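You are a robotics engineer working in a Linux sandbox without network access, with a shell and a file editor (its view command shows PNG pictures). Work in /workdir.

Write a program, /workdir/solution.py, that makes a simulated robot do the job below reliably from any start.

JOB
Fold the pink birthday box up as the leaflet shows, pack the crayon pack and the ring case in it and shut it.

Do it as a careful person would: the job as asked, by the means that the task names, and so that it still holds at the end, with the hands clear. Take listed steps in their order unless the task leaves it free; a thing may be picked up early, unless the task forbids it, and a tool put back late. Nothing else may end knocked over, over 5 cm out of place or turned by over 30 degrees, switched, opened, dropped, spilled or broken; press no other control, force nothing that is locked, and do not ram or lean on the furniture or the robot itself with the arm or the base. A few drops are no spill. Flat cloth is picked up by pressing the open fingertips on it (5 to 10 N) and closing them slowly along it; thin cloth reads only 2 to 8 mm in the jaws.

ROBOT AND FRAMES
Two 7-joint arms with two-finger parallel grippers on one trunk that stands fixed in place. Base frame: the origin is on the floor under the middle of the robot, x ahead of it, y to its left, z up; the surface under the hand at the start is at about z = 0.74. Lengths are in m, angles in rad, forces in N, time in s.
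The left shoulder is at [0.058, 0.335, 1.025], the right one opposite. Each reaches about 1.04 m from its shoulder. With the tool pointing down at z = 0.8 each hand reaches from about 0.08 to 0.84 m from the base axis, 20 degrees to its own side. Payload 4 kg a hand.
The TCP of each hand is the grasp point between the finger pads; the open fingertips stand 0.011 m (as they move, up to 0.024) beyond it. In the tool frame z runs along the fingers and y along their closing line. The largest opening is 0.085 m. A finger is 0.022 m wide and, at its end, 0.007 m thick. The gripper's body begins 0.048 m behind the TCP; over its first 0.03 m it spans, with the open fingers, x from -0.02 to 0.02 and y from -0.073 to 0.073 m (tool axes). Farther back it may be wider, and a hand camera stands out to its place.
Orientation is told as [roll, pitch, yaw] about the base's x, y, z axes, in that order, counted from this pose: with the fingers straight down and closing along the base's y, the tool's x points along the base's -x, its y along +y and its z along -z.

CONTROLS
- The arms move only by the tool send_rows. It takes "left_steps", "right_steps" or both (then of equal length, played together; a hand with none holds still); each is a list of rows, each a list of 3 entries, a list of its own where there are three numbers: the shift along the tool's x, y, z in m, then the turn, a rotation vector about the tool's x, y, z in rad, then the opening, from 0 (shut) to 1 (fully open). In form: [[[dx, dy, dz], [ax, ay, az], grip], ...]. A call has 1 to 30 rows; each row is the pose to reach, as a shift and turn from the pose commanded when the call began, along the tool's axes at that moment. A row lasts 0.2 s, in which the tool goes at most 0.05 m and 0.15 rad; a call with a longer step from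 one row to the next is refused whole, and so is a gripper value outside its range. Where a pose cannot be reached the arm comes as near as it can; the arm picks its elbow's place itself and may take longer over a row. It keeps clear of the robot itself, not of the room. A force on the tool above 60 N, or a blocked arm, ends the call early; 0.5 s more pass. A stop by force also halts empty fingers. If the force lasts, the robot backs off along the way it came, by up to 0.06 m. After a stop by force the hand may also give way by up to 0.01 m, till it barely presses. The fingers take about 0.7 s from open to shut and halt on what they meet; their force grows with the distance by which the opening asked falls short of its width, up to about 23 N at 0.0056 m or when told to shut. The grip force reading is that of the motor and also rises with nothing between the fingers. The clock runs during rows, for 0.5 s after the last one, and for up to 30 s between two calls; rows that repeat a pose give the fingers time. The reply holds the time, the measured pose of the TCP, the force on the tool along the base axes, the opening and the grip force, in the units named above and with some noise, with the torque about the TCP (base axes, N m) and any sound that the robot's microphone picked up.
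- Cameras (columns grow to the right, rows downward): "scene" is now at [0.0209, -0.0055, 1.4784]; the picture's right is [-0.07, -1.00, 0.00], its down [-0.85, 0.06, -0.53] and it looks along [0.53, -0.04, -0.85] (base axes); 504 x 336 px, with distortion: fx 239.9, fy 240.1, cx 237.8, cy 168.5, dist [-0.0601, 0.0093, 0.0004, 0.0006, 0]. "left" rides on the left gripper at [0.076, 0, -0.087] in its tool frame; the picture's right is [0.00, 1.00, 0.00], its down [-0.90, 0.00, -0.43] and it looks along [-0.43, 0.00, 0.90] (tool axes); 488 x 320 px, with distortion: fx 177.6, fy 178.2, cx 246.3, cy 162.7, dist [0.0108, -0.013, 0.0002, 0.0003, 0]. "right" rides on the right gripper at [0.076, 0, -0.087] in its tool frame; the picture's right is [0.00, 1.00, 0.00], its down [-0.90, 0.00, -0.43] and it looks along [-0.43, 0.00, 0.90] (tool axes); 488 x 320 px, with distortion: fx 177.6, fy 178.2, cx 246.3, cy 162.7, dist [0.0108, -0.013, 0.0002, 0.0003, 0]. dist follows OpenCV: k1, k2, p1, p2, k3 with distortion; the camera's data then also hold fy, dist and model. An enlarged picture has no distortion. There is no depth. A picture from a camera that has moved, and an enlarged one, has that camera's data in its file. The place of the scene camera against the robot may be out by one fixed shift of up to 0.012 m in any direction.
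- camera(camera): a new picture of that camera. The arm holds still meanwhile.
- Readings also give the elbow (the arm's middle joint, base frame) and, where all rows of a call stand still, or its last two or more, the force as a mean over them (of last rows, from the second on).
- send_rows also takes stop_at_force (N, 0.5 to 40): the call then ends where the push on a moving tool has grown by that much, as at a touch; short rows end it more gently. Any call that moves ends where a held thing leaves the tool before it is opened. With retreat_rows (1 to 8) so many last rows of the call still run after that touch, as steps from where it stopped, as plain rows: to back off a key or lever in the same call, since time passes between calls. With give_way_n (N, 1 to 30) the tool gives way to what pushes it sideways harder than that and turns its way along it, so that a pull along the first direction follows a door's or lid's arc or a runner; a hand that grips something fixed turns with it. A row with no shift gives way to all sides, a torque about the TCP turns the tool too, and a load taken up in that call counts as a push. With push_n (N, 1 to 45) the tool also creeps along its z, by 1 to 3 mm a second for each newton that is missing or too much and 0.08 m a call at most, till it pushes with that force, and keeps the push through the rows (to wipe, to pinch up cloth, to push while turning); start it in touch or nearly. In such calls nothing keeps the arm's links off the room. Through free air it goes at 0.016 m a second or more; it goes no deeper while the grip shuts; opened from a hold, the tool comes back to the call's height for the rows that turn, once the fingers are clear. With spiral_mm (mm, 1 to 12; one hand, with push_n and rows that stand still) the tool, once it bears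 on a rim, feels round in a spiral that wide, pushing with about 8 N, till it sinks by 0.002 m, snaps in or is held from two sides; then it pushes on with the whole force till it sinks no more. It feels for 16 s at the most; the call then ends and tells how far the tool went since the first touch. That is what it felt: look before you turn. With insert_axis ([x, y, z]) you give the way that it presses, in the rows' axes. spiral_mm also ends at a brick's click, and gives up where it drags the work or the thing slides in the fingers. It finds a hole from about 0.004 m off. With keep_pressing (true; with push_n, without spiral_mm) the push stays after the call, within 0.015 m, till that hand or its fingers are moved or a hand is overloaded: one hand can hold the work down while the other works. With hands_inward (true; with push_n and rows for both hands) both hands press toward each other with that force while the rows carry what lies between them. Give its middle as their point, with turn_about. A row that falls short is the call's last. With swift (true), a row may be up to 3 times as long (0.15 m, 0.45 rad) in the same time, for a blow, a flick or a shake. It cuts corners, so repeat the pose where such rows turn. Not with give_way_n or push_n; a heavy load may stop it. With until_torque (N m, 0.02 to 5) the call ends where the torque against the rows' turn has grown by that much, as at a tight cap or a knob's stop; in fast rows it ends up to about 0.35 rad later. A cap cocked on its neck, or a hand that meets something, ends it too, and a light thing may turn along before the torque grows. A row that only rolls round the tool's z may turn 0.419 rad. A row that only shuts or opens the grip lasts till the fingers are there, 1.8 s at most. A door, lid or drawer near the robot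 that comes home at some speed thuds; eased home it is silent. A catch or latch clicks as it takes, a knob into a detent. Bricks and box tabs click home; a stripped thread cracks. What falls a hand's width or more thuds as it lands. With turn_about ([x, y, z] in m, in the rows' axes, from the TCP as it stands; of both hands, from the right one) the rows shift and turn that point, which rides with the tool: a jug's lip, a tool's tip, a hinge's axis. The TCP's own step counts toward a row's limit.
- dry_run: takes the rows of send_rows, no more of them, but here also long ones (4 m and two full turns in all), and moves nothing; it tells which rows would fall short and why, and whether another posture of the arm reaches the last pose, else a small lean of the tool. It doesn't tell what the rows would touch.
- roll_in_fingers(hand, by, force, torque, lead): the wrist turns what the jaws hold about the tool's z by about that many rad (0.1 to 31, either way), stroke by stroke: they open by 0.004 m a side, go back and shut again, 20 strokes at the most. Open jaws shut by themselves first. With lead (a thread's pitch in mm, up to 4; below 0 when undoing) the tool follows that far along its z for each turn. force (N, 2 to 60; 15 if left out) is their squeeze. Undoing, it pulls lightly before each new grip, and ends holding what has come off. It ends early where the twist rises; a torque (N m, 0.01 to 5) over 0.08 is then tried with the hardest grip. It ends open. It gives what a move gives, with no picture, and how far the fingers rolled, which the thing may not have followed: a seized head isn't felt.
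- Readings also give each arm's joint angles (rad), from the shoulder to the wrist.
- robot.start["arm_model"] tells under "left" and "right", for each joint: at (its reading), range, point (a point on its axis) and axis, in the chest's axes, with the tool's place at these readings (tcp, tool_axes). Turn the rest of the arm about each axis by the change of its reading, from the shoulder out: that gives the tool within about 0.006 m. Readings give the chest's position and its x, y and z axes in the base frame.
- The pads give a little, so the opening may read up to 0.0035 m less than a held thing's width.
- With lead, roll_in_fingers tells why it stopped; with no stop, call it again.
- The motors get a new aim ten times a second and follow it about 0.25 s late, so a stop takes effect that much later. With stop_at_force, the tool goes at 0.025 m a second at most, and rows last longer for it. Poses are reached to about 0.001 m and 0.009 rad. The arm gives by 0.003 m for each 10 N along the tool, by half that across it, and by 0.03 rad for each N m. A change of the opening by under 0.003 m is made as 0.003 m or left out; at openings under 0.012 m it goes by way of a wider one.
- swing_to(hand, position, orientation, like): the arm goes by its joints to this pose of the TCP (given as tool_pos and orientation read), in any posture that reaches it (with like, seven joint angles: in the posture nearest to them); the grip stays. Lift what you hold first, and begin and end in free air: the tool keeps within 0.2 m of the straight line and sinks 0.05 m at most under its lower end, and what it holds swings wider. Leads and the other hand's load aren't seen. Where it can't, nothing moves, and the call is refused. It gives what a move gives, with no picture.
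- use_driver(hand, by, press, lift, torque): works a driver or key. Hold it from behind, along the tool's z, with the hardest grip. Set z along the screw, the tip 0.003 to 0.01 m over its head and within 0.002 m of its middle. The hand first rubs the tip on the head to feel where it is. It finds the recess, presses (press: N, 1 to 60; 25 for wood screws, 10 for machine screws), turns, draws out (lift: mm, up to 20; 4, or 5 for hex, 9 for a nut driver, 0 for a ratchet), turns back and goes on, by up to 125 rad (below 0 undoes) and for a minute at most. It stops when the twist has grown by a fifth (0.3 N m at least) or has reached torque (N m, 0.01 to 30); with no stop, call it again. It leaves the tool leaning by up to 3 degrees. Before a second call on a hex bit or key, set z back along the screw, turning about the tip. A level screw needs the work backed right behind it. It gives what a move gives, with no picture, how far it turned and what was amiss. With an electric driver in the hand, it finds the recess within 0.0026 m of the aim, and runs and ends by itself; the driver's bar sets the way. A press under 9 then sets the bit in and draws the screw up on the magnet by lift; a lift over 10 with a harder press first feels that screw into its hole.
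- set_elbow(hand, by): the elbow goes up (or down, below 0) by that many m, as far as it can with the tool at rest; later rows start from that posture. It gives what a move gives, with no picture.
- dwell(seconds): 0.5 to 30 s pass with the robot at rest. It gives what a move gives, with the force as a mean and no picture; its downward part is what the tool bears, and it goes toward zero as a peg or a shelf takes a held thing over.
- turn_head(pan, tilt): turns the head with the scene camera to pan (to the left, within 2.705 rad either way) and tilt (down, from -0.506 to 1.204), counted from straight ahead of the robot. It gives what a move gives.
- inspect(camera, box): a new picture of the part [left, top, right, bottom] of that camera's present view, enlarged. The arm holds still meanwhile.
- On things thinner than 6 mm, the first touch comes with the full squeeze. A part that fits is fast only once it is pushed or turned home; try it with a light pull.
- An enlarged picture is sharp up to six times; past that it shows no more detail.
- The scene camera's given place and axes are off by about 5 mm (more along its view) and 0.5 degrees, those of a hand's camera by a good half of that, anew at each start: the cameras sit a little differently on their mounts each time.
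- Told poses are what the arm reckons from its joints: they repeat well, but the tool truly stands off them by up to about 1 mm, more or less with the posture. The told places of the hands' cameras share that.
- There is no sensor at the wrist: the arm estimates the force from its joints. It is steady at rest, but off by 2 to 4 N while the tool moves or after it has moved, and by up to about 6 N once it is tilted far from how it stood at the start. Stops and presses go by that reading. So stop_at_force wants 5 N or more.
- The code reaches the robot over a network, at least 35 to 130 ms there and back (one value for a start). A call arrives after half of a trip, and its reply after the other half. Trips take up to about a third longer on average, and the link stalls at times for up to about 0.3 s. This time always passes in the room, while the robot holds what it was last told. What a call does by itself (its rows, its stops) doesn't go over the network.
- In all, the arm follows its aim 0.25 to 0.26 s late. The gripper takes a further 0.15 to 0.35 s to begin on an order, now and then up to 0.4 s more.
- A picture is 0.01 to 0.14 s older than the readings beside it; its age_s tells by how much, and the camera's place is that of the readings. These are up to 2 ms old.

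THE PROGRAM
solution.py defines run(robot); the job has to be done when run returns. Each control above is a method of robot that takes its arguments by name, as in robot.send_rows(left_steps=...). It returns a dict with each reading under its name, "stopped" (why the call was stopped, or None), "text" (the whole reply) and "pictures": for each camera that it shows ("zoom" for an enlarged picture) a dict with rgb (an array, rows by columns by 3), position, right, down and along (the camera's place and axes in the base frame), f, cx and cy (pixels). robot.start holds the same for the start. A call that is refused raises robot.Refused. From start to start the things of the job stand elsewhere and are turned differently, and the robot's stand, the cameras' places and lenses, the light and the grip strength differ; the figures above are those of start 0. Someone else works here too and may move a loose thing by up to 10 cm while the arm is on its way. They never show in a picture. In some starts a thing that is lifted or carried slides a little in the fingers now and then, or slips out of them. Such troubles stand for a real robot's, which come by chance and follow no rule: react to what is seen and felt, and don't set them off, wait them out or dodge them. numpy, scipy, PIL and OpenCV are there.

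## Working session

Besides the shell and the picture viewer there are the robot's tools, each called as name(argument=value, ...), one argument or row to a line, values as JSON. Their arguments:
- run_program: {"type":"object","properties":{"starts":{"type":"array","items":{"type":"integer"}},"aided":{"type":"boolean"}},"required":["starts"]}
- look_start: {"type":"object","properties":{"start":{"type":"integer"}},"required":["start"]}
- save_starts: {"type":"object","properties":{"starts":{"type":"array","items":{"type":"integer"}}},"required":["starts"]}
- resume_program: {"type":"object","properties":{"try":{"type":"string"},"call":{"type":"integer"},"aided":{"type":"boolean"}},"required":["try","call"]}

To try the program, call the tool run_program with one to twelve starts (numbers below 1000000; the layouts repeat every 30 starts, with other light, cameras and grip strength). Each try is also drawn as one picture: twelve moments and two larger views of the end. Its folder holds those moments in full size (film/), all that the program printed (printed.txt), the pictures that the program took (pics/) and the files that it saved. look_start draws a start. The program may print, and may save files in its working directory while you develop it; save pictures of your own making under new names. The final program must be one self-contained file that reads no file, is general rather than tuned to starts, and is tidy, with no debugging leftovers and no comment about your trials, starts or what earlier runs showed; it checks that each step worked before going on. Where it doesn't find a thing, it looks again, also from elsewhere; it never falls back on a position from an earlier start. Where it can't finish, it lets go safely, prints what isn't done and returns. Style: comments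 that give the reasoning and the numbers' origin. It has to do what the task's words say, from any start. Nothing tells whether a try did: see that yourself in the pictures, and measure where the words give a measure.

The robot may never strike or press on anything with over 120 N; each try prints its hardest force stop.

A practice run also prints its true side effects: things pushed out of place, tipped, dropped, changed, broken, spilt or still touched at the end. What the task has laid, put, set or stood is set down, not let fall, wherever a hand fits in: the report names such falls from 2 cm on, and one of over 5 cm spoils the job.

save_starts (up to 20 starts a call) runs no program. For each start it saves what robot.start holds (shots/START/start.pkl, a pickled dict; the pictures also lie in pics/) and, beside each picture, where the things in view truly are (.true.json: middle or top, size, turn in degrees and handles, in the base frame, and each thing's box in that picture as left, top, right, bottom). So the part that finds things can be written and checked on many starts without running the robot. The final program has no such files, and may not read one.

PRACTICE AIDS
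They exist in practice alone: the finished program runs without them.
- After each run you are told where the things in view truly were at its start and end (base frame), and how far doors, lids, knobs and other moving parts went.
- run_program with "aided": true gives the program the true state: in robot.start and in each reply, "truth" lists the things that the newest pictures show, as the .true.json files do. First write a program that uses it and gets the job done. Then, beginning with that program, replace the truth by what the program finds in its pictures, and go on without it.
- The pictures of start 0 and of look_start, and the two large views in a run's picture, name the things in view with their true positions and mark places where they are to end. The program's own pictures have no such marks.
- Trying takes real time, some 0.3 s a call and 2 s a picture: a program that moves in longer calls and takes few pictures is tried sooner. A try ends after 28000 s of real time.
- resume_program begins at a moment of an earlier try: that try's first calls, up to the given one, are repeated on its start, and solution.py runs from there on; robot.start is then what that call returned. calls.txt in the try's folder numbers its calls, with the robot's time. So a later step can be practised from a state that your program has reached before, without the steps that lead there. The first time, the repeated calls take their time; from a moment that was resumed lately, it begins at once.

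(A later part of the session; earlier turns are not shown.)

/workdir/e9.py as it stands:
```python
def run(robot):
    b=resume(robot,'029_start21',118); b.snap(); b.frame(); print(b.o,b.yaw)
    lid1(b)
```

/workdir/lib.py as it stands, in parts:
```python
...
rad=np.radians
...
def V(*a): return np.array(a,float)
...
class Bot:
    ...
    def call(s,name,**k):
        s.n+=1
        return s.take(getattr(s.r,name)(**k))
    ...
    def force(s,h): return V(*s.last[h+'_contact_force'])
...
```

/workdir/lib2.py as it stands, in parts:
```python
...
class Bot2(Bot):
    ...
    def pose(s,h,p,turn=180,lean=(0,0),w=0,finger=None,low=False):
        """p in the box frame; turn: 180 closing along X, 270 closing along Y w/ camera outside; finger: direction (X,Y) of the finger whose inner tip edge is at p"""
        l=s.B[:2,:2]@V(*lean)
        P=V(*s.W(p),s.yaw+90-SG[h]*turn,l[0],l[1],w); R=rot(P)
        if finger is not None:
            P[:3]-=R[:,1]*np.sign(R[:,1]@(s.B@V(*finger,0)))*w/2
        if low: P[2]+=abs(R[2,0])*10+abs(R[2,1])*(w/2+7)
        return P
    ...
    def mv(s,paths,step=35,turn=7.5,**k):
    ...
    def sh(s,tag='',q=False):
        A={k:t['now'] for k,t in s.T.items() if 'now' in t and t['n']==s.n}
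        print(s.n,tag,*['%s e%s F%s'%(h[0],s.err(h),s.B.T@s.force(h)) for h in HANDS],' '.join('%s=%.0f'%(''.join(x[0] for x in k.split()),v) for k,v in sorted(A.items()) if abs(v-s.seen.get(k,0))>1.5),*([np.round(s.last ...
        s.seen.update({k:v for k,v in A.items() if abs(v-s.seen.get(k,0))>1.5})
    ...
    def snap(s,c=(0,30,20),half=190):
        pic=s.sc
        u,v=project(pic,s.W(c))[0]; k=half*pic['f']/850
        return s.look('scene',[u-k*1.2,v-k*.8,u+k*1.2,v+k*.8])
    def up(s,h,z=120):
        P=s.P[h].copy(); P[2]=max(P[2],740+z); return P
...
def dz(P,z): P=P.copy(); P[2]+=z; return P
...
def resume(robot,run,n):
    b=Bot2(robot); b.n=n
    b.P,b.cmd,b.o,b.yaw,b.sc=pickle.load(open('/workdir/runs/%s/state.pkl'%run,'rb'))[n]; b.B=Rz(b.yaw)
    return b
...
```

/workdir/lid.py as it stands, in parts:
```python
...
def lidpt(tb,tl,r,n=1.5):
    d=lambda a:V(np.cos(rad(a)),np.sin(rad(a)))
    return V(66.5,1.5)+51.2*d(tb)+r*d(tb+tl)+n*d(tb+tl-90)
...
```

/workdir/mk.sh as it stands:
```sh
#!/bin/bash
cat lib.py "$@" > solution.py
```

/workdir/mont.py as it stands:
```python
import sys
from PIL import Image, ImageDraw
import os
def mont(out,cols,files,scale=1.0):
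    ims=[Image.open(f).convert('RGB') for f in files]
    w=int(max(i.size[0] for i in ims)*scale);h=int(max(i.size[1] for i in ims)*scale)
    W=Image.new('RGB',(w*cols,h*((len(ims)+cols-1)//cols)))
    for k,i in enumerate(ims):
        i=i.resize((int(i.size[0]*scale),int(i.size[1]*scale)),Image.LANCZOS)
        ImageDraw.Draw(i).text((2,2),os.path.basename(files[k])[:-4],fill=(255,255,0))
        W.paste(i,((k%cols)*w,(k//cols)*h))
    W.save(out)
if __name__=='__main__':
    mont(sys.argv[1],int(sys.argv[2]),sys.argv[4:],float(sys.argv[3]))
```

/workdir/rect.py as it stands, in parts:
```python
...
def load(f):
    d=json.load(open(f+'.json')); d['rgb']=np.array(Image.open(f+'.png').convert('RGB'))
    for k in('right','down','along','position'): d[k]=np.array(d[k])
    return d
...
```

resume_program(
  try="029_start21",
  call=118,
  aided=true,
)

```text
start 21: the program ran to its end; ended at 320 s after 33 calls; force stops 0; side effects: party box lid is still touched; party box flap is still touched; picture: runs/030_start21/film.png
truly, at the start (base frame, m): pink birthday box middle [0.436, 0.011, 0.741], turned -81.0 degrees; crayon pack middle [0.588, -0.187, 0.748], turned 174.0 degrees; pink birthday box inside top [0.438, 0.012, 0.743], turned -81.0 degrees; ring case middle [0.516, 0.233, 0.753], turned -3.0 degrees; pink birthday box right side middle [0.453, -0.094, 0.741], turned to -0.0 degrees (shut 90.0, open 0.0); pink birthday box right front ear middle [0.362, -0.109, 0.741], turned to -0.0 degrees (shut 90.0, open 0.0); pink birthday box left side middle [0.42, 0.117, 0.741], turned to -0.0 degrees (shut 90.0, open 0.0); pink birthday box right back ear middle [0.544, -0.08, 0.741], turned to 0.0 degrees (shut 90.0,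 open 0.0); pink birthday box left back ear middle [0.51, 0.132, 0.741], turned to 0.0 degrees (shut 90.0, open 0.0); pink birthday box left front ear middle [0.328, 0.103, 0.741], turned to -0.0 degrees (shut 90.0, open 0.0); pink birthday box front wall middle [0.345, -0.003, 0.741], turned to -0.0 degrees (shut 90.0, open 0.0); pink birthday box wall top middle [0.317, -0.008, 0.741], turned to -0.0 degrees (shut 90.0, open 0.0); pink birthday box back wall middle [0.528, 0.026, 0.741], turned to -0.0 degrees (shut 90.0, open 0.0); pink birthday box inner wall middle [0.289, -0.012, 0.741], turned to -0.0 degrees (shut 90.0, open 0.0); pink birthday box right lid wing middle [0.632, -0.055, 0.741], turned to 0.0 degrees (shut 90.0, open 0.0); pink birthday box left lid wing middle [0.601, 0.135, 0.741], turned to 0.0 degrees (shut 90.0, open 0.0)
truly, at the end (base frame, m): pink birthday box middle [0.364, -0.156, 0.77], turned -81.0 degrees; crayon pack middle [0.588, -0.187, 0.748], turned 174.0 degrees; pink birthday box inside top [0.365, -0.156, 0.772], turned -81.0 degrees; ring case middle [0.516, 0.233, 0.753], turned -3.0 degrees; pink birthday box lid flap middle [0.427, -0.145, 0.947], turned to 172.0 degrees (shut 90.0, open 0.0); pink birthday box lid middle [0.435, -0.144, 0.907], turned to 30.3 degrees (shut 90.0, open 0.0); pink birthday box right lid wing middle [0.428, -0.22, 0.908], turned to 98.7 degrees (shut 90.0, open 0.0); pink birthday box left lid wing middle [0.404, -0.074, 0.907], turned to 99.5 degrees (shut 90.0, open 0.0); pink birthday box back wall middle [0.433, -0.145, 0.823], turned to 41.7 degrees (shut 90.0, open 0.0); pink birthday box right back ear middle [0.417, -0.2, 0.82], turned to 91.5 degrees (shut 90.0, open 0.0);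 pink birthday box left back ear middle [0.402, -0.097, 0.82], turned to 89.2 degrees (shut 90.0, open 0.0); pink birthday box right side middle [0.366, -0.237, 0.794], turned to 91.5 degrees (shut 90.0, open 0.0); pink birthday box left side middle [0.34, -0.078, 0.793], turned to 91.5 degrees (shut 90.0, open 0.0); pink birthday box wall top middle [0.285, -0.168, 0.79], turned to 78.1 degrees (shut 90.0, open 0.0); pink birthday box inner wall middle [0.299, -0.166, 0.769], turned to 100.9 degrees (shut 90.0, open 0.0); pink birthday box front wall middle [0.294, -0.167, 0.765], turned to 89.6 degrees (shut 90.0, open 0.0)
truly, parts that move: pink birthday box right side turns from 90 (shut) to 0 (open) degrees: -0 at the start, -0 to 91.6 on the way, 91.5 at the end; pink birthday box right front ear turns from 90 (shut) to 0 (open) degrees: -0 at the start, -0 to 90.1 on the way, 89.6 at the end; pink birthday box left side turns from 90 (shut) to 0 (open) degrees: -0 at the start, -0 to 91.6 on the way, 91.5 at the end; pink birthday box right back ear turns from 90 (shut) to 0 (open) degrees: 0 at the start, 0 to 145.2 on the way, 91.5 at the end; pink birthday box left back ear turns from 90 (shut) to 0 (open) degrees: 0 at the start, 0 to 145.1 on the way, 89.2 at the end; pink birthday box left front ear turns from 90 (shut) to 0 (open) degrees: -0 at the start, -0 to -0 on the way, -0 at the end; pink birthday box front wall turns from 90 (shut) to 0 (open) degrees: -0 at the start, -0 to 90.5 on the way, 89.6 at the end; pink birthday box wall top turns from 90 (shut) to 0 (open) degrees: -0 at the start, -0 to 78.2 on the way, 78.1 at the end
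F[-3.  -2.2 25. ] r e[2.8 3.3 2.2] F[1.5 5.4 2.3] l=44
124 off l e[0.8 0.5 7.5] F[-3.1 -2.1 25.2] r e[0.2 0.8 0.2] F[-0.4 -0.5  0.6] l=14
126 (0, 8) l e[0.8 0.6 7.5] F[-2.7 -1.9 24.3] r e[-0.   0.6  0.3] F[-0.5  0.9 -0.5] lf=110
127 (3, 14) l e[0.8 0.6 7.5] F[-2.8 -2.  24.6] r e[0.3 0.6 0.5] F[-1.8  0.3 -1.2] l=18 lf=101
128 (10, 17) l e[0.8 0.6 7.5] F[-3.  -2.1 24.9] r e[1.5 0.7 0.2] F[ 0.3  1.4 -0.4] bw=4 l=25
129 (20, 20) l e[0.8 0.3 7.4] F[-3.3 -1.8 25.5] r e[0.7 0.2 0.1] F[-0.5  0.3 -0.9] bw=9 l=33
130 (30, 24) l e[ 1.  -0.2  7.4] F[-3.9 -3.  25.4] r e[ 0.2  0.8 -0.2] F[ 0.4  1.4 -0.7] bw=14 l=41
131 (40, 28) l e[ 1.1 -0.4  7.4] F[-3.3 -3.  25.1] r e[-0.1  0.5 -0.3] F[ 0.5  2.5 -1. ] bw=22 l=48
132 (50, 32) l e[ 1.3 -0.2  7.5] F[-2.7 -2.8 24.5] r e[ 0.5 -0.1  0.3] F[-0.4  1.8 -1.1] bw=32 l=52
133 (60, 35) l e[1.3 0.2 7.5] F[-2.7 -2.6 24.1] r e[0.7 0.2 0.4] F[-1.4  2.  -0.9] bw=44 l=54
134 (70, 38) l e[1.5 0.4 7.5] F[-2.5 -1.9 23.8] r e[ 0.4 -0.4  0.1] F[-0.3  1.4 -1.3] bw=53 l=58
135 (80, 42) l e[1.5 0.3 7.5] F[-2.7 -2.6 25.4] r e[0.4 2.1 2.4] F[-0.3  3.3  4. ] lbe=91 l=60 rbe=93 rs=89
136 (87, 48) l e[1.2 0.  7.5] F[-1.8 -2.  23.7] r e[ 4.4 12.2 13.2] F[ 8.5 12.9 22. ] lbe=99 llw=107 ls=92 rbe=100 rlw=107 rs=92
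137 (88, 55) l e[1.2 0.7 7.3] F[-2.4 -1.3 23.2] r e[ 4.1 19.2 21.3] F[10.9 17.9 34.7] lbe=107 rbe=109
138 (88, 62) l e[-0.8 -3.5  7.5] F[-6.5 -4.6 22.8] r e[2.9 4.5 5.8] F[2.8 4.6 5.4] bw=71 iw=101 lbe=120 llw=112 lf=125 rbe=122 rlw=111 wt=78
140 unheld l e[ 0.6 -0.  -0.6] F[ 0.7 -0.8  1. ] r e[-0.5  0.5  1.9] F[-2.1  0.5  3.8] lf=128
141 (88, 68) l e[ 0.6 -0.  -0.6] F[ 0.7 -0.8  0.9] r e[-0.8  2.7  4.9] F[-1.1  2.7  8.4] lbe=122 llw=113 rbe=123 rlw=113
142 (88, 74) l e[ 0.5 -0.  -0.6] F[ 0.7 -0.8  1. ] r e[-1.2  3.1  6.8] F[-1.1  1.4 11.5] bw=73 lbe=125 lf=132 rbe=126
143 (88, 80) l e[ 0.6 -0.2 -0.5] F[ 0.7 -0.7  0.9] r e[-1.9  4.7 16.1] F[ 3.1 -0.5 28.5] lbe=130 rbe=130
144 (89, 85) l e[ 0.6 -0.2 -0.5] F[ 0.7 -0.7  1. ] r e[-2.8  8.2 19.6] F[ 0.5  3.7 35.7] bw=75 lbe=135 rbe=136
145 (90, 90) l e[ 0.6 -0.2 -0.5] F[ 0.7 -0.7  0.9] r e[-3.5  9.7 23.6] F[ 1.8  3.9 37.9] lbe=140 rbe=140
146 (90, 94) l e[ 0.6 -0.2 -0.5] F[ 0.7 -0.8  1. ] r e[-3.7  8.9 26.1] F[ 0.7  4.7 39.4] bw=77 lbe=142 rbe=142
148 rel l e[ 0.6 -0.  -0.6] F[ 0.7 -0.7  1. ] r e[-1.8  4.2 10.8] F[-2.6  2.3  8.5] bw=80 lbe=145 llw=115 l=57 rbe=145 rlw=115
151 end l e[ 0.6  0.1 -0.6] F[-0.1 -1.   0.8] r e[0.4 0.4 0.7] F[-1.3  0.4  0.5] bw=42 lbe=89 llw=100 l=30 lf=172 rbe=92 rlw=99
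```

```bash
cd /workdir && cat >> lid.py <<'EOF'
def lid2(b,h='right',X=10):
    o=OTHER[h]; s=SG[h]
    T=lambda z: b.pose(o,[SG[o]*70,-65,z],270,(SG[o]*30,0),0,low=True)
    def wing(a,w,t=20): return b.pose(h,[s*77,*lidpt(a,0,75,-t)],180,(0,15-a),w)
    b.mv({o:[b.up(o,130),T(130),T(66)],h:[b.up(h,110),dz(wing(0,36),90),wing(0,36,55)]}); b.mv({o:[T(47)],h:[wing(0,36)]},step=9); b.sh('hold',1)
    b.mv({h:[wing(0,0)]*4}); b.sh('pinch'); print(b.last[h+'_width'])
    b.mv({h:[wing(a,0) for a in range(3,64,6)]+[wing(63,0)]*10},step=15); b.sh('raised',1)
    b.mv({h:[wing(a,0) for a in (56,48,40,34)]+[wing(34,36)]*4+[wing(34,36,70)]},step=15); b.sh('rel')
    def at(p,lean):
        l=rad(lean); return b.pose(h,[X,*(V(*p)+11*V(np.cos(l),-np.sin(l)))],180,(0,lean),0)
    b.mv({h:[at((230,170),5),at((260,130),15),at((235,50),20)]}); b.sh('behind',1)
    b.snap((0,100,40))
    for tb,tl,r,lean in ((25,0,0,22),(30,5,0,25),(38,12,0,25),(46,19,94,25),(55,25,75,25),(64,28,50,25),(76,29,35,25),(88,32,32,20),(90,45,50,10),(90,60,72,0),(90,68,82,0),(90,75,90,0),(90,82,96,0),(90,90,100,0),(90,93,100,0)):
        p=lidpt(tb,tl,r) if r else lidpt(tb,tl,124.3)-30*V(np.sin(rad(lean)),np.cos(rad(lean)))
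        b.mv({h:[at(p,lean)]},step=10); b.sh((tb,tl,r))
        if np.linalg.norm(b.force(h))>22: break
        if tl==60:
            b.mv({o:[T(70),b.pose(o,[SG[o]*150,-45,100],270,(SG[o]*10,0),0)]}); b.sh('unheld'); b.snap((0,30,60))
    b.call('dwell',seconds=3)
    b.mv({h:[dz(b.P[h],15)]},step=5); b.sh('rel')
    b.mv({h:[dz(b.P[h],120),b.pose(h,[SG[h]*160,0,190],180,w=0)]}); b.call('dwell',seconds=5); b.snap((0,30,40),130); b.sh('end')
EOF
sed -i 's/lid1(b)/lid2(b)/' e9.py; ./mk.sh lib2.py front.py lid.py e9.py; python3 - <<'EOF'
import json
for s in (21,0):
    for t in json.load(open(f'/workdir/shots/{s}/pics/000_scene.true.json')) if isinstance(json.load(open(f'/workdir/shots/{s}/pics/000_scene.true.json')),list) else json.load(open(f'/workdir/shots/{s}/pics/000_scene.true.json')).get('things',[]):
        if 'pink' not in t['name']: print(s,t)
EOF
```

```text
21 {'name': 'crayon pack', 'centre': [0.588, -0.187, 0.748], 'size': [0.092, 0.055, 0.017], 'yaw': 174.0, 'tilt': 0, 'foot_top_z': [0.74, 0.757], 'box': [273, 129, 291, 153]}
21 {'name': 'ring case', 'centre': [0.516, 0.233, 0.753], 'size': [0.05, 0.05, 0.026], 'yaw': -3.0, 'tilt': 0, 'foot_top_z': [0.74, 0.766], 'box': [148, 156, 166, 172]}
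0 {'name': 'crayon pack', 'centre': [0.434, -0.213, 0.748], 'size': [0.092, 0.055, 0.017], 'yaw': -19.0, 'tilt': 0, 'foot_top_z': [0.74, 0.757], 'box': [279, 161, 299, 189]}
0 {'name': 'ring case', 'centre': [0.589, 0.204, 0.753], 'size': [0.05, 0.05, 0.026], 'yaw': 167.0, 'tilt': 0, 'foot_top_z': [0.74, 0.766], 'box': [165, 138, 182, 153]}
```

resume_program(
  try="029_start21",
  call=118,
  aided=true,
)

```text
start 21: the program crashed; ended at 293 s after 8 calls; force stops 0; side effects: party box roll is still touched; picture: runs/031_start21/film.png
truly, at the start (base frame, m): pink birthday box middle [0.436, 0.011, 0.741], turned -81.0 degrees; crayon pack middle [0.588, -0.187, 0.748], turned 174.0 degrees; pink birthday box inside top [0.438, 0.012, 0.743], turned -81.0 degrees; ring case middle [0.516, 0.233, 0.753], turned -3.0 degrees; pink birthday box right side middle [0.453, -0.094, 0.741], turned to -0.0 degrees (shut 90.0, open 0.0); pink birthday box right front ear middle [0.362, -0.109, 0.741], turned to -0.0 degrees (shut 90.0, open 0.0); pink birthday box left side middle [0.42, 0.117, 0.741], turned to -0.0 degrees (shut 90.0, open 0.0); pink birthday box right back ear middle [0.544, -0.08, 0.741], turned to 0.0 degrees (shut 90.0, open 0.0); pink birthday box left back ear middle [0.51, 0.132, 0.741], turned to 0.0 degrees (shut 90.0, open 0.0); pink birthday box left front ear middle [0.328, 0.103, 0.741], turned to -0.0 degrees (shut 90.0, open 0.0); pink birthday box front wall middle [0.345, -0.003, 0.741], turned to -0.0 degrees (shut 90.0, open 0.0); pink birthday box wall top middle [0.317, -0.008, 0.741], turned to -0.0 degrees (shut 90.0, open 0.0); pink birthday box back wall middle [0.528, 0.026, 0.741], turned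 to -0.0 degrees (shut 90.0, open 0.0); pink birthday box inner wall middle [0.289, -0.012, 0.741], turned to -0.0 degrees (shut 90.0, open 0.0); pink birthday box right lid wing middle [0.632, -0.055, 0.741], turned to 0.0 degrees (shut 90.0, open 0.0); pink birthday box left lid wing middle [0.601, 0.135, 0.741], turned to 0.0 degrees (shut 90.0, open 0.0)
truly, at the end (base frame, m): pink birthday box middle [0.414, 0.006, 0.742], turned -81.0 degrees; crayon pack middle [0.588, -0.187, 0.748], turned 174.0 degrees; pink birthday box inside top [0.416, 0.007, 0.743], turned -81.0 degrees; ring case middle [0.516, 0.233, 0.753], turned -3.0 degrees; pink birthday box left side middle [0.401, 0.087, 0.767], turned to 88.8 degrees (shut 90.0, open 0.0); pink birthday box wall top middle [0.352, -0.003, 0.793], turned to 76.6 degrees (shut 90.0, open 0.0); pink birthday box inner wall middle [0.355, -0.003, 0.769], turned to 102.4 degrees (shut 90.0, open 0.0); pink birthday box front wall middle [0.348, -0.004, 0.767], turned to 90.5 degrees (shut 90.0, open 0.0); pink birthday box lid flap middle [0.625, 0.04, 0.829], turned to 100.4 degrees (shut 90.0, open 0.0); pink birthday box left back ear middle [0.468, 0.069, 0.768], turned to 88.6 degrees (shut 90.0, open 0.0); pink birthday box right lid wing middle [0.589, -0.043, 0.805], turned to 90.1 degrees (shut 90.0, open 0.0); pink birthday box lid middle [0.581, 0.033, 0.787], turned to 0.1 degrees (shut 90.0, open 0.0); pink birthday box left lid wing middle [0.565, 0.106, 0.805], turned to 99.5 degrees (shut 90.0, open 0.0); pink birthday box right side middle [0.427, -0.075, 0.767], turned to 88.8 degrees (shut 90.0, open 0.0); pink birthday box back wall middle [0.503, 0.021, 0.752], turned to 23.6 degrees (shut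 90.0, open 0.0); pink birthday box right back ear middle [0.484, -0.036, 0.768], turned to 90.7 degrees (shut 90.0, open 0.0)
truly, parts that move: pink birthday box right side turns from 90 (shut) to 0 (open) degrees: -0 at the start, -0 to 88.8 on the way, 88.8 at the end; pink birthday box right front ear turns from 90 (shut) to 0 (open) degrees: -0 at the start, -0 to -0 on the way, -0 at the end; pink birthday box left side turns from 90 (shut) to 0 (open) degrees: -0 at the start, -0 to 88.8 on the way, 88.8 at the end; pink birthday box right back ear turns from 90 (shut) to 0 (open) degrees: 0 at the start, 0 to 90.7 on the way, 90.7 at the end; pink birthday box left back ear turns from 90 (shut) to 0 (open) degrees: 0 at the start, 0 to 88.6 on the way, 88.6 at the end; pink birthday box left front ear turns from 90 (shut) to 0 (open) degrees: -0 at the start, -0 to -0 on the way, -0 at the end; pink birthday box front wall turns from 90 (shut) to 0 (open) degrees: -0 at the start, -0 to 90.5 on the way, 90.5 at the end; pink birthday box wall top turns from 90 (shut) to 0 (open) degrees: -0 at the start, -0 to 76.6 on the way, 76.6 at the end
[414.   8. 740.] -80.82646455771811
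121 hold l e[0.8 0.6 6.7] F[-2.  -1.9 22.8] r e[0.6 1.1 0.6] F[-0.5  1.   0.4] fw=90 iw=102 lbe=89 llw=100 ls=89 lf=100 rbe=91 rlw=99 rs=89 wt=76 [-0.2  0.7 -0.8  2.4 -0.6 -0.1 -1.5] [ 0.4  1.3 -0.4  0.5  0.3  1.6 -0.4]
122 pinch l e[0.8 0.7 6.7] F[-1.6 -1.7 22. ] r e[ 0.1 -0.2  0.1] F[-1.  -0.   0.9] rlw=90
0.0033
124 raised l e[0.5 0.2 6.3] F[-3.4 -3.1 19.9] r e[1.6 0.1 0.7] F[3.6 5.7 1.6] bw=59 l=4 [-0.2  0.7 -0.8  2.4 -0.6 -0.1 -1.5] [ 1.6  0.9  1.2  2.3  0.7 -0.5 -1.6]
125 rel l e[0.5 0.7 6.2] F[-2.5 -1.6 19.7] r e[1.  0.4 0.4] F[-0.4  1.   0.6] bw=24 l=0
Traceback (most recent call last):
  File "solution.py", line 332, in run
    lid2(b)
    ~~~~^^^
  File "solution.py", line 319, in lid2
    b.mv({h:[at((230,170),5),at((260,130),15),at((235,50),20)]}); b.sh('behind',1)
    ~~~~^^^^^^^^^^^^^^^^^^^^^^^^^^^^^^^^^^^^^^^^^^^^^^^^^^^^^^^^
  File "solution.py", line 139, in mv
    rep=s.play(**rows,**k)
  File "solution.py", line 58, in play
    if short: raise RuntimeError(short)
              ^^^^^^^^^^^^^^^^^^^^^^^^^
RuntimeError: ['right hand out of reach, approached as far as the arm can: row 5 (row 5: joint 4 at its end (1 is at the shoulder); short by 0.012 m and 0.035 rad)']
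```

```bash
cd /workdir && python3 - <<'EOF'
s=open('lid.py').read()
s=s.replace("""    def at(p,lean):
        l=rad(lean); return b.pose(h,[X,*(V(*p)+11*V(np.cos(l),-np.sin(l)))],180,(0,lean),0)
""","""def lid3(b,h='right',X=25):
    o=OTHER[h]; s=SG[h]
    T=lambda z: b.pose(o,[SG[o]*70,-65,z],270,(SG[o]*30,0),0,low=True)
    def at(p,lean):
        l=rad(lean); return b.pose(h,[X,*(V(*p)+11*V(np.cos(l),-np.sin(l)))],180,(s*np.interp(p[0],[100,200],[0,20]),lean),0)
""").replace("at((230,170),5),at((260,130),15),at((235,50),20)","at((200,150),0),at((238,130),5),at((235,45),12)").replace("(25,0,0,22),(30,5,0,25),(38,12,0,25)","(25,0,0,15),(30,5,0,18),(38,12,0,22)")
open('lid.py','w').write(s)
EOF
cat > e9.py <<'EOF'
def run(robot):
    b=resume(robot,'031_start21',125); b.snap()
    lid3(b)
EOF
./mk.sh lib2.py front.py lid.py e9.py; ls v; cat top.py | head -40
```

```text
a.png
all0.png
all1.png
all2.png
b.png
leaf.png
m.png
r1.png
r2.png
top.png
from rect import *
W=Image.new('RGB',(6*330,5*270))
for s in range(30):
    pic=load(f'shots/{s}/pics/000_scene')
    im=rectify(pic,V(0,0,740),-90,-550,550,100,1000,z=0,s=0.3,grid=False)
    for x in range(200,1000,200): cv2.line(im,(0,int((1000-x)*.3)),(330,int((1000-x)*.3)),(0,0,255),1)
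    cv2.line(im,(165,0),(165,270),(0,0,255),1)
    cv2.putText(im,str(s),(3,15),0,.6,(255,255,0),2)
    W.paste(Image.fromarray(im),((s%6)*330,(s//6)*270))
W.save('v/top.png')
```

resume_program(
  try="031_start21",
  call=125,
  aided=true,
)

```text
start 21: the program crashed; ended at 299 s after 6 calls; force stops 0; side effects: party box roll is still touched; party box lid is still touched; picture: runs/032_start21/film.png
truly, at the start (base frame, m): pink birthday box middle [0.436, 0.011, 0.741], turned -81.0 degrees; crayon pack middle [0.588, -0.187, 0.748], turned 174.0 degrees; pink birthday box inside top [0.438, 0.012, 0.743], turned -81.0 degrees; ring case middle [0.516, 0.233, 0.753], turned -3.0 degrees; pink birthday box right side middle [0.453, -0.094, 0.741], turned to -0.0 degrees (shut 90.0, open 0.0); pink birthday box right front ear middle [0.362, -0.109, 0.741], turned to -0.0 degrees (shut 90.0, open 0.0); pink birthday box left side middle [0.42, 0.117, 0.741], turned to -0.0 degrees (shut 90.0, open 0.0); pink birthday box right back ear middle [0.544, -0.08, 0.741], turned to 0.0 degrees (shut 90.0, open 0.0); pink birthday box left back ear middle [0.51, 0.132, 0.741], turned to 0.0 degrees (shut 90.0, open 0.0); pink birthday box left front ear middle [0.328, 0.103, 0.741], turned to -0.0 degrees (shut 90.0, open 0.0); pink birthday box front wall middle [0.345, -0.003, 0.741], turned to -0.0 degrees (shut 90.0, open 0.0); pink birthday box wall top middle [0.317, -0.008, 0.741], turned to -0.0 degrees (shut 90.0, open 0.0); pink birthday box back wall middle [0.528, 0.026, 0.741], turned to -0.0 degrees (shut 90.0, open 0.0); pink birthday box inner wall middle [0.289, -0.012, 0.741], turned to -0.0 degrees (shut 90.0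, open 0.0); pink birthday box right lid wing middle [0.632, -0.055, 0.741], turned to 0.0 degrees (shut 90.0, open 0.0); pink birthday box left lid wing middle [0.601, 0.135, 0.741], turned to 0.0 degrees (shut 90.0, open 0.0)
truly, at the end (base frame, m): pink birthday box middle [0.414, 0.006, 0.742], turned -81.0 degrees; crayon pack middle [0.588, -0.187, 0.748], turned 174.0 degrees; pink birthday box inside top [0.415, 0.006, 0.743], turned -81.0 degrees; ring case middle [0.516, 0.233, 0.753], turned -3.0 degrees; pink birthday box lid flap middle [0.585, 0.033, 0.875], turned to 100.4 degrees (shut 90.0, open 0.0); pink birthday box lid middle [0.56, 0.029, 0.82], turned to 3.7 degrees (shut 90.0, open 0.0); pink birthday box right lid wing middle [0.561, -0.049, 0.835], turned to 90.1 degrees (shut 90.0, open 0.0); pink birthday box left side middle [0.401, 0.087, 0.767], turned to 88.8 degrees (shut 90.0, open 0.0); pink birthday box wall top middle [0.352, -0.004, 0.793], turned to 76.6 degrees (shut 90.0, open 0.0); pink birthday box inner wall middle [0.355, -0.003, 0.769], turned to 102.4 degrees (shut 90.0, open 0.0); pink birthday box front wall middle [0.348, -0.004, 0.767], turned to 90.5 degrees (shut 90.0, open 0.0); pink birthday box left lid wing middle [0.537, 0.1, 0.835], turned to 99.5 degrees (shut 90.0, open 0.0); pink birthday box left back ear middle [0.469, 0.069, 0.768], turned to 88.6 degrees (shut 90.0, open 0.0); pink birthday box back wall middle [0.498, 0.019, 0.759], turned to 41.7 degrees (shut 90.0, open 0.0); pink birthday box right back ear middle [0.484, -0.037, 0.768], turned to 90.7 degrees (shut 90.0, open 0.0); pink birthday box right side middle [0.426, -0.075, 0.767], turned to 88.8 degrees (shut 90.0, open 0.0)
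truly, parts that move: pink birthday box right side turns from 90 (shut) to 0 (open) degrees: -0 at the start, -0 to 88.8 on the way, 88.8 at the end; pink birthday box right front ear turns from 90 (shut) to 0 (open) degrees: -0 at the start, -0 to -0 on the way, -0 at the end; pink birthday box left side turns from 90 (shut) to 0 (open) degrees: -0 at the start, -0 to 88.8 on the way, 88.8 at the end; pink birthday box right back ear turns from 90 (shut) to 0 (open) degrees: 0 at the start, 0 to 90.7 on the way, 90.7 at the end; pink birthday box left back ear turns from 90 (shut) to 0 (open) degrees: 0 at the start, 0 to 88.6 on the way, 88.6 at the end; pink birthday box left front ear turns from 90 (shut) to 0 (open) degrees: -0 at the start, -0 to -0 on the way, -0 at the end; pink birthday box front wall turns from 90 (shut) to 0 (open) degrees: -0 at the start, -0 to 90.5 on the way, 90.5 at the end; pink birthday box wall top turns from 90 (shut) to 0 (open) degrees: -0 at the start, -0 to 76.6 on the way, 76.6 at the end
127 behind l e[0.6 0.7 6.1] F[-2.4 -1.7 19.6] r e[0.  1.1 0.7] F[-0.8 -1.3  0.4] bw=24 fw=90 iw=102 lbe=89 llw=100 ls=89 lf=100 rbe=91 rlw=90 rs=89 wt=77 [-0.2  0.7 -0.8  2.4 -0.6 -0.1 -1.5] [ 0.3  1.4 -0.7  0.1  0.3  1.7 -0.3]
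129 (25, 0, 0) l e[0.6 0.7 6.1] F[-2.3 -1.6 19.6] r e[0.3 0.2 0.7] F[-1.1  0.2  0.1] 
130 (30, 5, 0) l e[0.6 0.7 6. ] F[-2.5 -1.6 19.6] r e[ 0.7 -0.1  0.4] F[-0.2 -0.5  0.9] bw=32 l=2
Traceback (most recent call last):
  File "solution.py", line 335, in run
    lid3(b)
    ~~~~^^^
  File "solution.py", line 326, in lid3
    b.mv({h:[at(p,lean)]},step=10); b.sh((tb,tl,r))
    ~~~~^^^^^^^^^^^^^^^^^^^^^^^^^^
  File "solution.py", line 139, in mv
    rep=s.play(**rows,**k)
  File "solution.py", line 58, in play
    if short: raise RuntimeError(short)
              ^^^^^^^^^^^^^^^^^^^^^^^^^
RuntimeError: ['right hand out of reach, approached as far as the arm can: row 5 (row 5: joint 4 at its end (1 is at the shoulder); short by 0.007 m and 0.035 rad)']
```

```bash
cd /workdir && python3 - <<'EOF'
s=open('lid.py').read()
s=s.replace("""    b.mv({h:[at((200,150),0),at((238,130),5),at((235,45),12)]}); b.sh('behind',1)
    b.snap((0,100,40))
""","")
s=s.replace("(25,0,0,15),(30,5,0,18),(38,12,0,22),(46,19,94,25),(55,25,75,25)","(38,12,0,14),(46,19,94,16),(55,25,75,20)").replace("[100,200],[0,20]","[50,150],[0,20]")
open('lid.py','w').write(s)
EOF
sed -i "s/'031_start21',125/'032_start21',130/" e9.py; ./mk.sh lib2.py front.py lid.py e9.py
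```

```text
(no output)
```

resume_program(
  try="032_start21",
  call=130,
  aided=true,
)

```text
start 21: the program ran to its end; ended at 326 s after 21 calls; force stops 0; side effects: none; picture: runs/033_start21/film.png
truly, at the start (base frame, m): pink birthday box middle [0.436, 0.011, 0.741], turned -81.0 degrees; crayon pack middle [0.588, -0.187, 0.748], turned 174.0 degrees; pink birthday box inside top [0.438, 0.012, 0.743], turned -81.0 degrees; ring case middle [0.516, 0.233, 0.753], turned -3.0 degrees; pink birthday box right side middle [0.453, -0.094, 0.741], turned to -0.0 degrees (shut 90.0, open 0.0); pink birthday box right front ear middle [0.362, -0.109, 0.741], turned to -0.0 degrees (shut 90.0, open 0.0); pink birthday box left side middle [0.42, 0.117, 0.741], turned to -0.0 degrees (shut 90.0, open 0.0); pink birthday box right back ear middle [0.544, -0.08, 0.741], turned to 0.0 degrees (shut 90.0, open 0.0); pink birthday box left back ear middle [0.51, 0.132, 0.741], turned to 0.0 degrees (shut 90.0, open 0.0); pink birthday box left front ear middle [0.328, 0.103, 0.741], turned to -0.0 degrees (shut 90.0, open 0.0); pink birthday box front wall middle [0.345, -0.003, 0.741], turned to -0.0 degrees (shut 90.0, open 0.0); pink birthday box wall top middle [0.317, -0.008, 0.741], turned to -0.0 degrees (shut 90.0, open 0.0); pink birthday box back wall middle [0.528, 0.026, 0.741], turned to -0.0 degrees (shut 90.0, open 0.0); pink birthday box inner wall middle [0.289, -0.012, 0.741], turned to -0.0 degrees (shut 90.0, open 0.0); pink birthday box right lid wing middle [0.632, -0.055, 0.741], turned to 0.0 degrees (shut 90.0, open 0.0); pink birthday box left lid wing middle [0.601, 0.135, 0.741], turned to 0.0 degrees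 (shut 90.0, open 0.0)
truly, at the end (base frame, m): pink birthday box middle [0.24, -0.025, 0.741], turned -82.0 degrees; crayon pack middle [0.588, -0.187, 0.748], turned 174.0 degrees; pink birthday box inside top [0.241, -0.025, 0.743], turned -82.0 degrees; ring case middle [0.516, 0.233, 0.753], turned -3.0 degrees; pink birthday box left lid wing middle [0.347, 0.066, 0.842], turned to 99.4 degrees (shut 90.0, open 0.0); pink birthday box right lid wing middle [0.369, -0.084, 0.842], turned to 90.1 degrees (shut 90.0, open 0.0); pink birthday box left back ear middle [0.295, 0.037, 0.768], turned to 88.5 degrees (shut 90.0, open 0.0); pink birthday box lid flap middle [0.382, -0.004, 0.89], turned to 100.9 degrees (shut 90.0, open 0.0); pink birthday box lid middle [0.372, -0.005, 0.83], turned to 17.2 degrees (shut 90.0, open 0.0); pink birthday box left side middle [0.228, 0.056, 0.767], turned to 88.7 degrees (shut 90.0, open 0.0); pink birthday box back wall middle [0.324, -0.012, 0.759], turned to 43.3 degrees (shut 90.0, open 0.0); pink birthday box left front ear middle [0.169, 0.018, 0.768], turned to 89.6 degrees (shut 90.0, open 0.0); pink birthday box right back ear middle [0.31, -0.069, 0.768], turned to 90.4 degrees (shut 90.0, open 0.0); pink birthday box wall top middle [0.177, -0.034, 0.793], turned to 76.6 degrees (shut 90.0, open 0.0); pink birthday box inner wall middle [0.181, -0.034, 0.769], turned to 102.4 degrees (shut 90.0, open 0.0); pink birthday box right side middle [0.252, -0.106, 0.767], turned to 88.7 degrees (shut 90.0, open 0.0)
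truly, parts that move: pink birthday box right side turns from 90 (shut) to 0 (open) degrees: -0 at the start, -0 to 88.8 on the way, 88.7 at the end; pink birthday box right front ear turns from 90 (shut) to 0 (open) degrees: -0 at the start, -0 to -0 on the way, -0 at the end; pink birthday box left side turns from 90 (shut) to 0 (open) degrees: -0 at the start, -0 to 88.8 on the way, 88.7 at the end; pink birthday box right back ear turns from 90 (shut) to 0 (open) degrees: 0 at the start, 0 to 90.7 on the way, 90.4 at the end; pink birthday box left back ear turns from 90 (shut) to 0 (open) degrees: 0 at the start, 0 to 90.3 on the way, 88.5 at the end; pink birthday box left front ear turns from 90 (shut) to 0 (open) degrees: -0 at the start, -0 to 90.1 on the way, 89.6 at the end; pink birthday box front wall turns from 90 (shut) to 0 (open) degrees: -0 at the start, -0 to 90.5 on the way, 89.6 at the end; pink birthday box wall top turns from 90 (shut) to 0 (open) degrees: -0 at the start, -0 to 76.6 on the way, 76.6 at the end
132 (38, 12, 0) l e[0.6 0.5 5.9] F[-2.2 -1.8 20.3] r e[-0.   0.1  1.1] F[-0.8 -0.8 -0.7] bw=43 fw=90 iw=102 lbe=89 lfe=90 llw=100 ls=89 l=4 lf=100 rbe=91 rlw=90 wt=77
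133 (46, 19, 94) l e[0.5 0.1 5.9] F[-2.2 -2.5 20. ] r e[0.  0.4 0.4] F[-1.8  0.2 -1. ] bw=55 l=7
134 (55, 25, 75) l e[0.5 0.4 5.8] F[-2.3 -1.2 19.8] r e[ 1.1  0.7 -0.1] F[-2.3 -1.1 -0.4] bw=64 l=9
135 (64, 28, 50) l e[0.5 0.5 5.7] F[-2.3 -0.5 18.9] r e[0.6 0.5 0.2] F[-1.6  0.6 -0.3] bw=73 l=7
136 (76, 29, 35) l e[0.4 0.6 5.6] F[-2.4 -0.8 19.3] r e[ 0.6  0.1 -0. ] F[-1.1  1.3  0.5] bw=83
137 (88, 32, 32) l e[0.3 0.2 5.6] F[-2.3 -2.  18.7] r e[1.8 1.9 1.2] F[0.  3.3 0.7] bw=90 l=12
138 (90, 45, 50) l e[ 0.  -1.8  5.5] F[-2.1 -3.2 17.6] r e[1.8 1.6 0.2] F[ 1.3  4.2 -0.8] lbe=90 l=25
139 (90, 60, 72) l e[ 0.2 -0.4  5.1] F[-4.2 -1.6 18.5] r e[1.  0.5 0.2] F[-0.1  3.9  1.3] l=42
140 unheld l e[ 0.6 -0.1 -0.4] F[ 0.4 -0.3  0.3] r e[0.3 0.1 0.1] F[-0.9  1.2  0.3] bw=47 l=18 rs=89
142 (90, 68, 82) l e[ 0.7 -0.1 -0.8] F[ 0.3 -0.5  0.6] r e[ 0.1  0.1 -0.6] F[-1.   1.8  0.9] bw=50 lbe=89
143 (90, 75, 90) l e[ 0.7 -0.1 -0.8] F[ 0.3 -0.5  0.6] r e[ 0.4  0.6 -0.2] F[-0.9  1.5  1.8] bw=52 l=20
144 (90, 82, 96) l e[ 0.7 -0.1 -0.8] F[ 0.4 -0.5  0.7] r e[-0.3  0.5 -0.5] F[-0.7  0.7  1.3] bw=55
145 (90, 90, 100) l e[ 0.7 -0.2 -0.8] F[ 0.4 -0.5  0.7] r e[-0.3  0.4  0.9] F[-1.3  0.8  3.5] l=25 lf=107
146 (90, 93, 100) l e[ 0.7 -0.1 -0.8] F[ 0.3 -0.5  0.6] r e[ 0.6  0.6 -0.2] F[-0.8  1.3  3.2] bw=47 l=27 lf=118
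148 rel l e[ 0.7 -0.1 -0.8] F[ 0.3 -0.6  0.6] r e[-0.1  0.7 -0.1] F[0.3 0.9 0.8] bw=50 l=19 lf=101
151 end l e[ 0.8 -0.1 -0.8] F[-0.2 -0.1  0.8] r e[ 0.7  0.  -0.6] F[-1.4  0.2  0.6] bw=43 l=17
```

View /workdir/v/leaf.png

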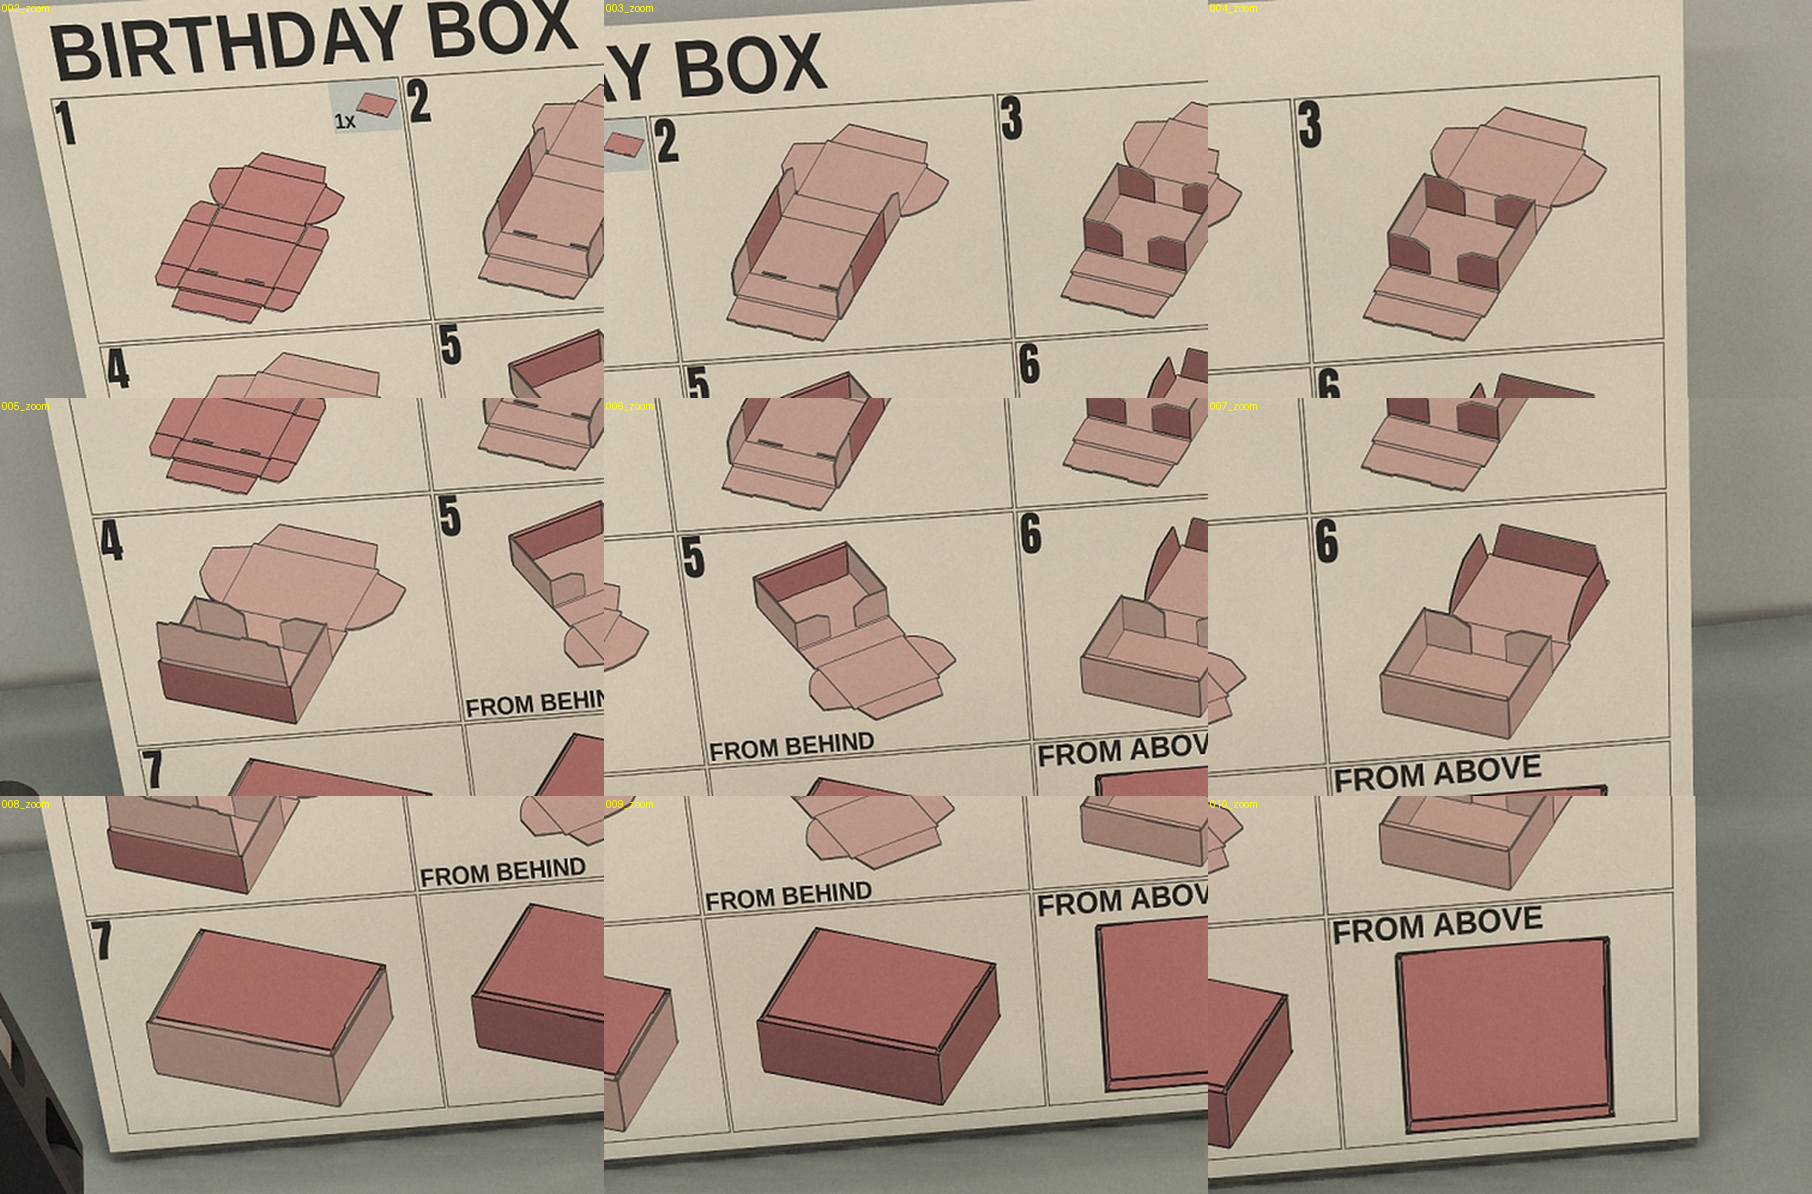

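```bash
cd /workdir && ls runs/033_start21/film runs/033_start21/pics | tail -22; python3 mont.py v/m.png 3 1.0 $(ls runs/033_start21/film/* | head -12)
```

```text
runs/033_start21/film:
00_286s.png
01_286s.png
02_302s.png
03_302s.png
04_302s.png
05_302s.png
06_320s.png
07_320s.png
08_320s.png
09_320s.png
10_326s.png
11_326s.png

runs/033_start21/pics:
173_zoom.json
173_zoom.png
184_zoom.json
184_zoom.png
195_zoom.json
195_zoom.png
```

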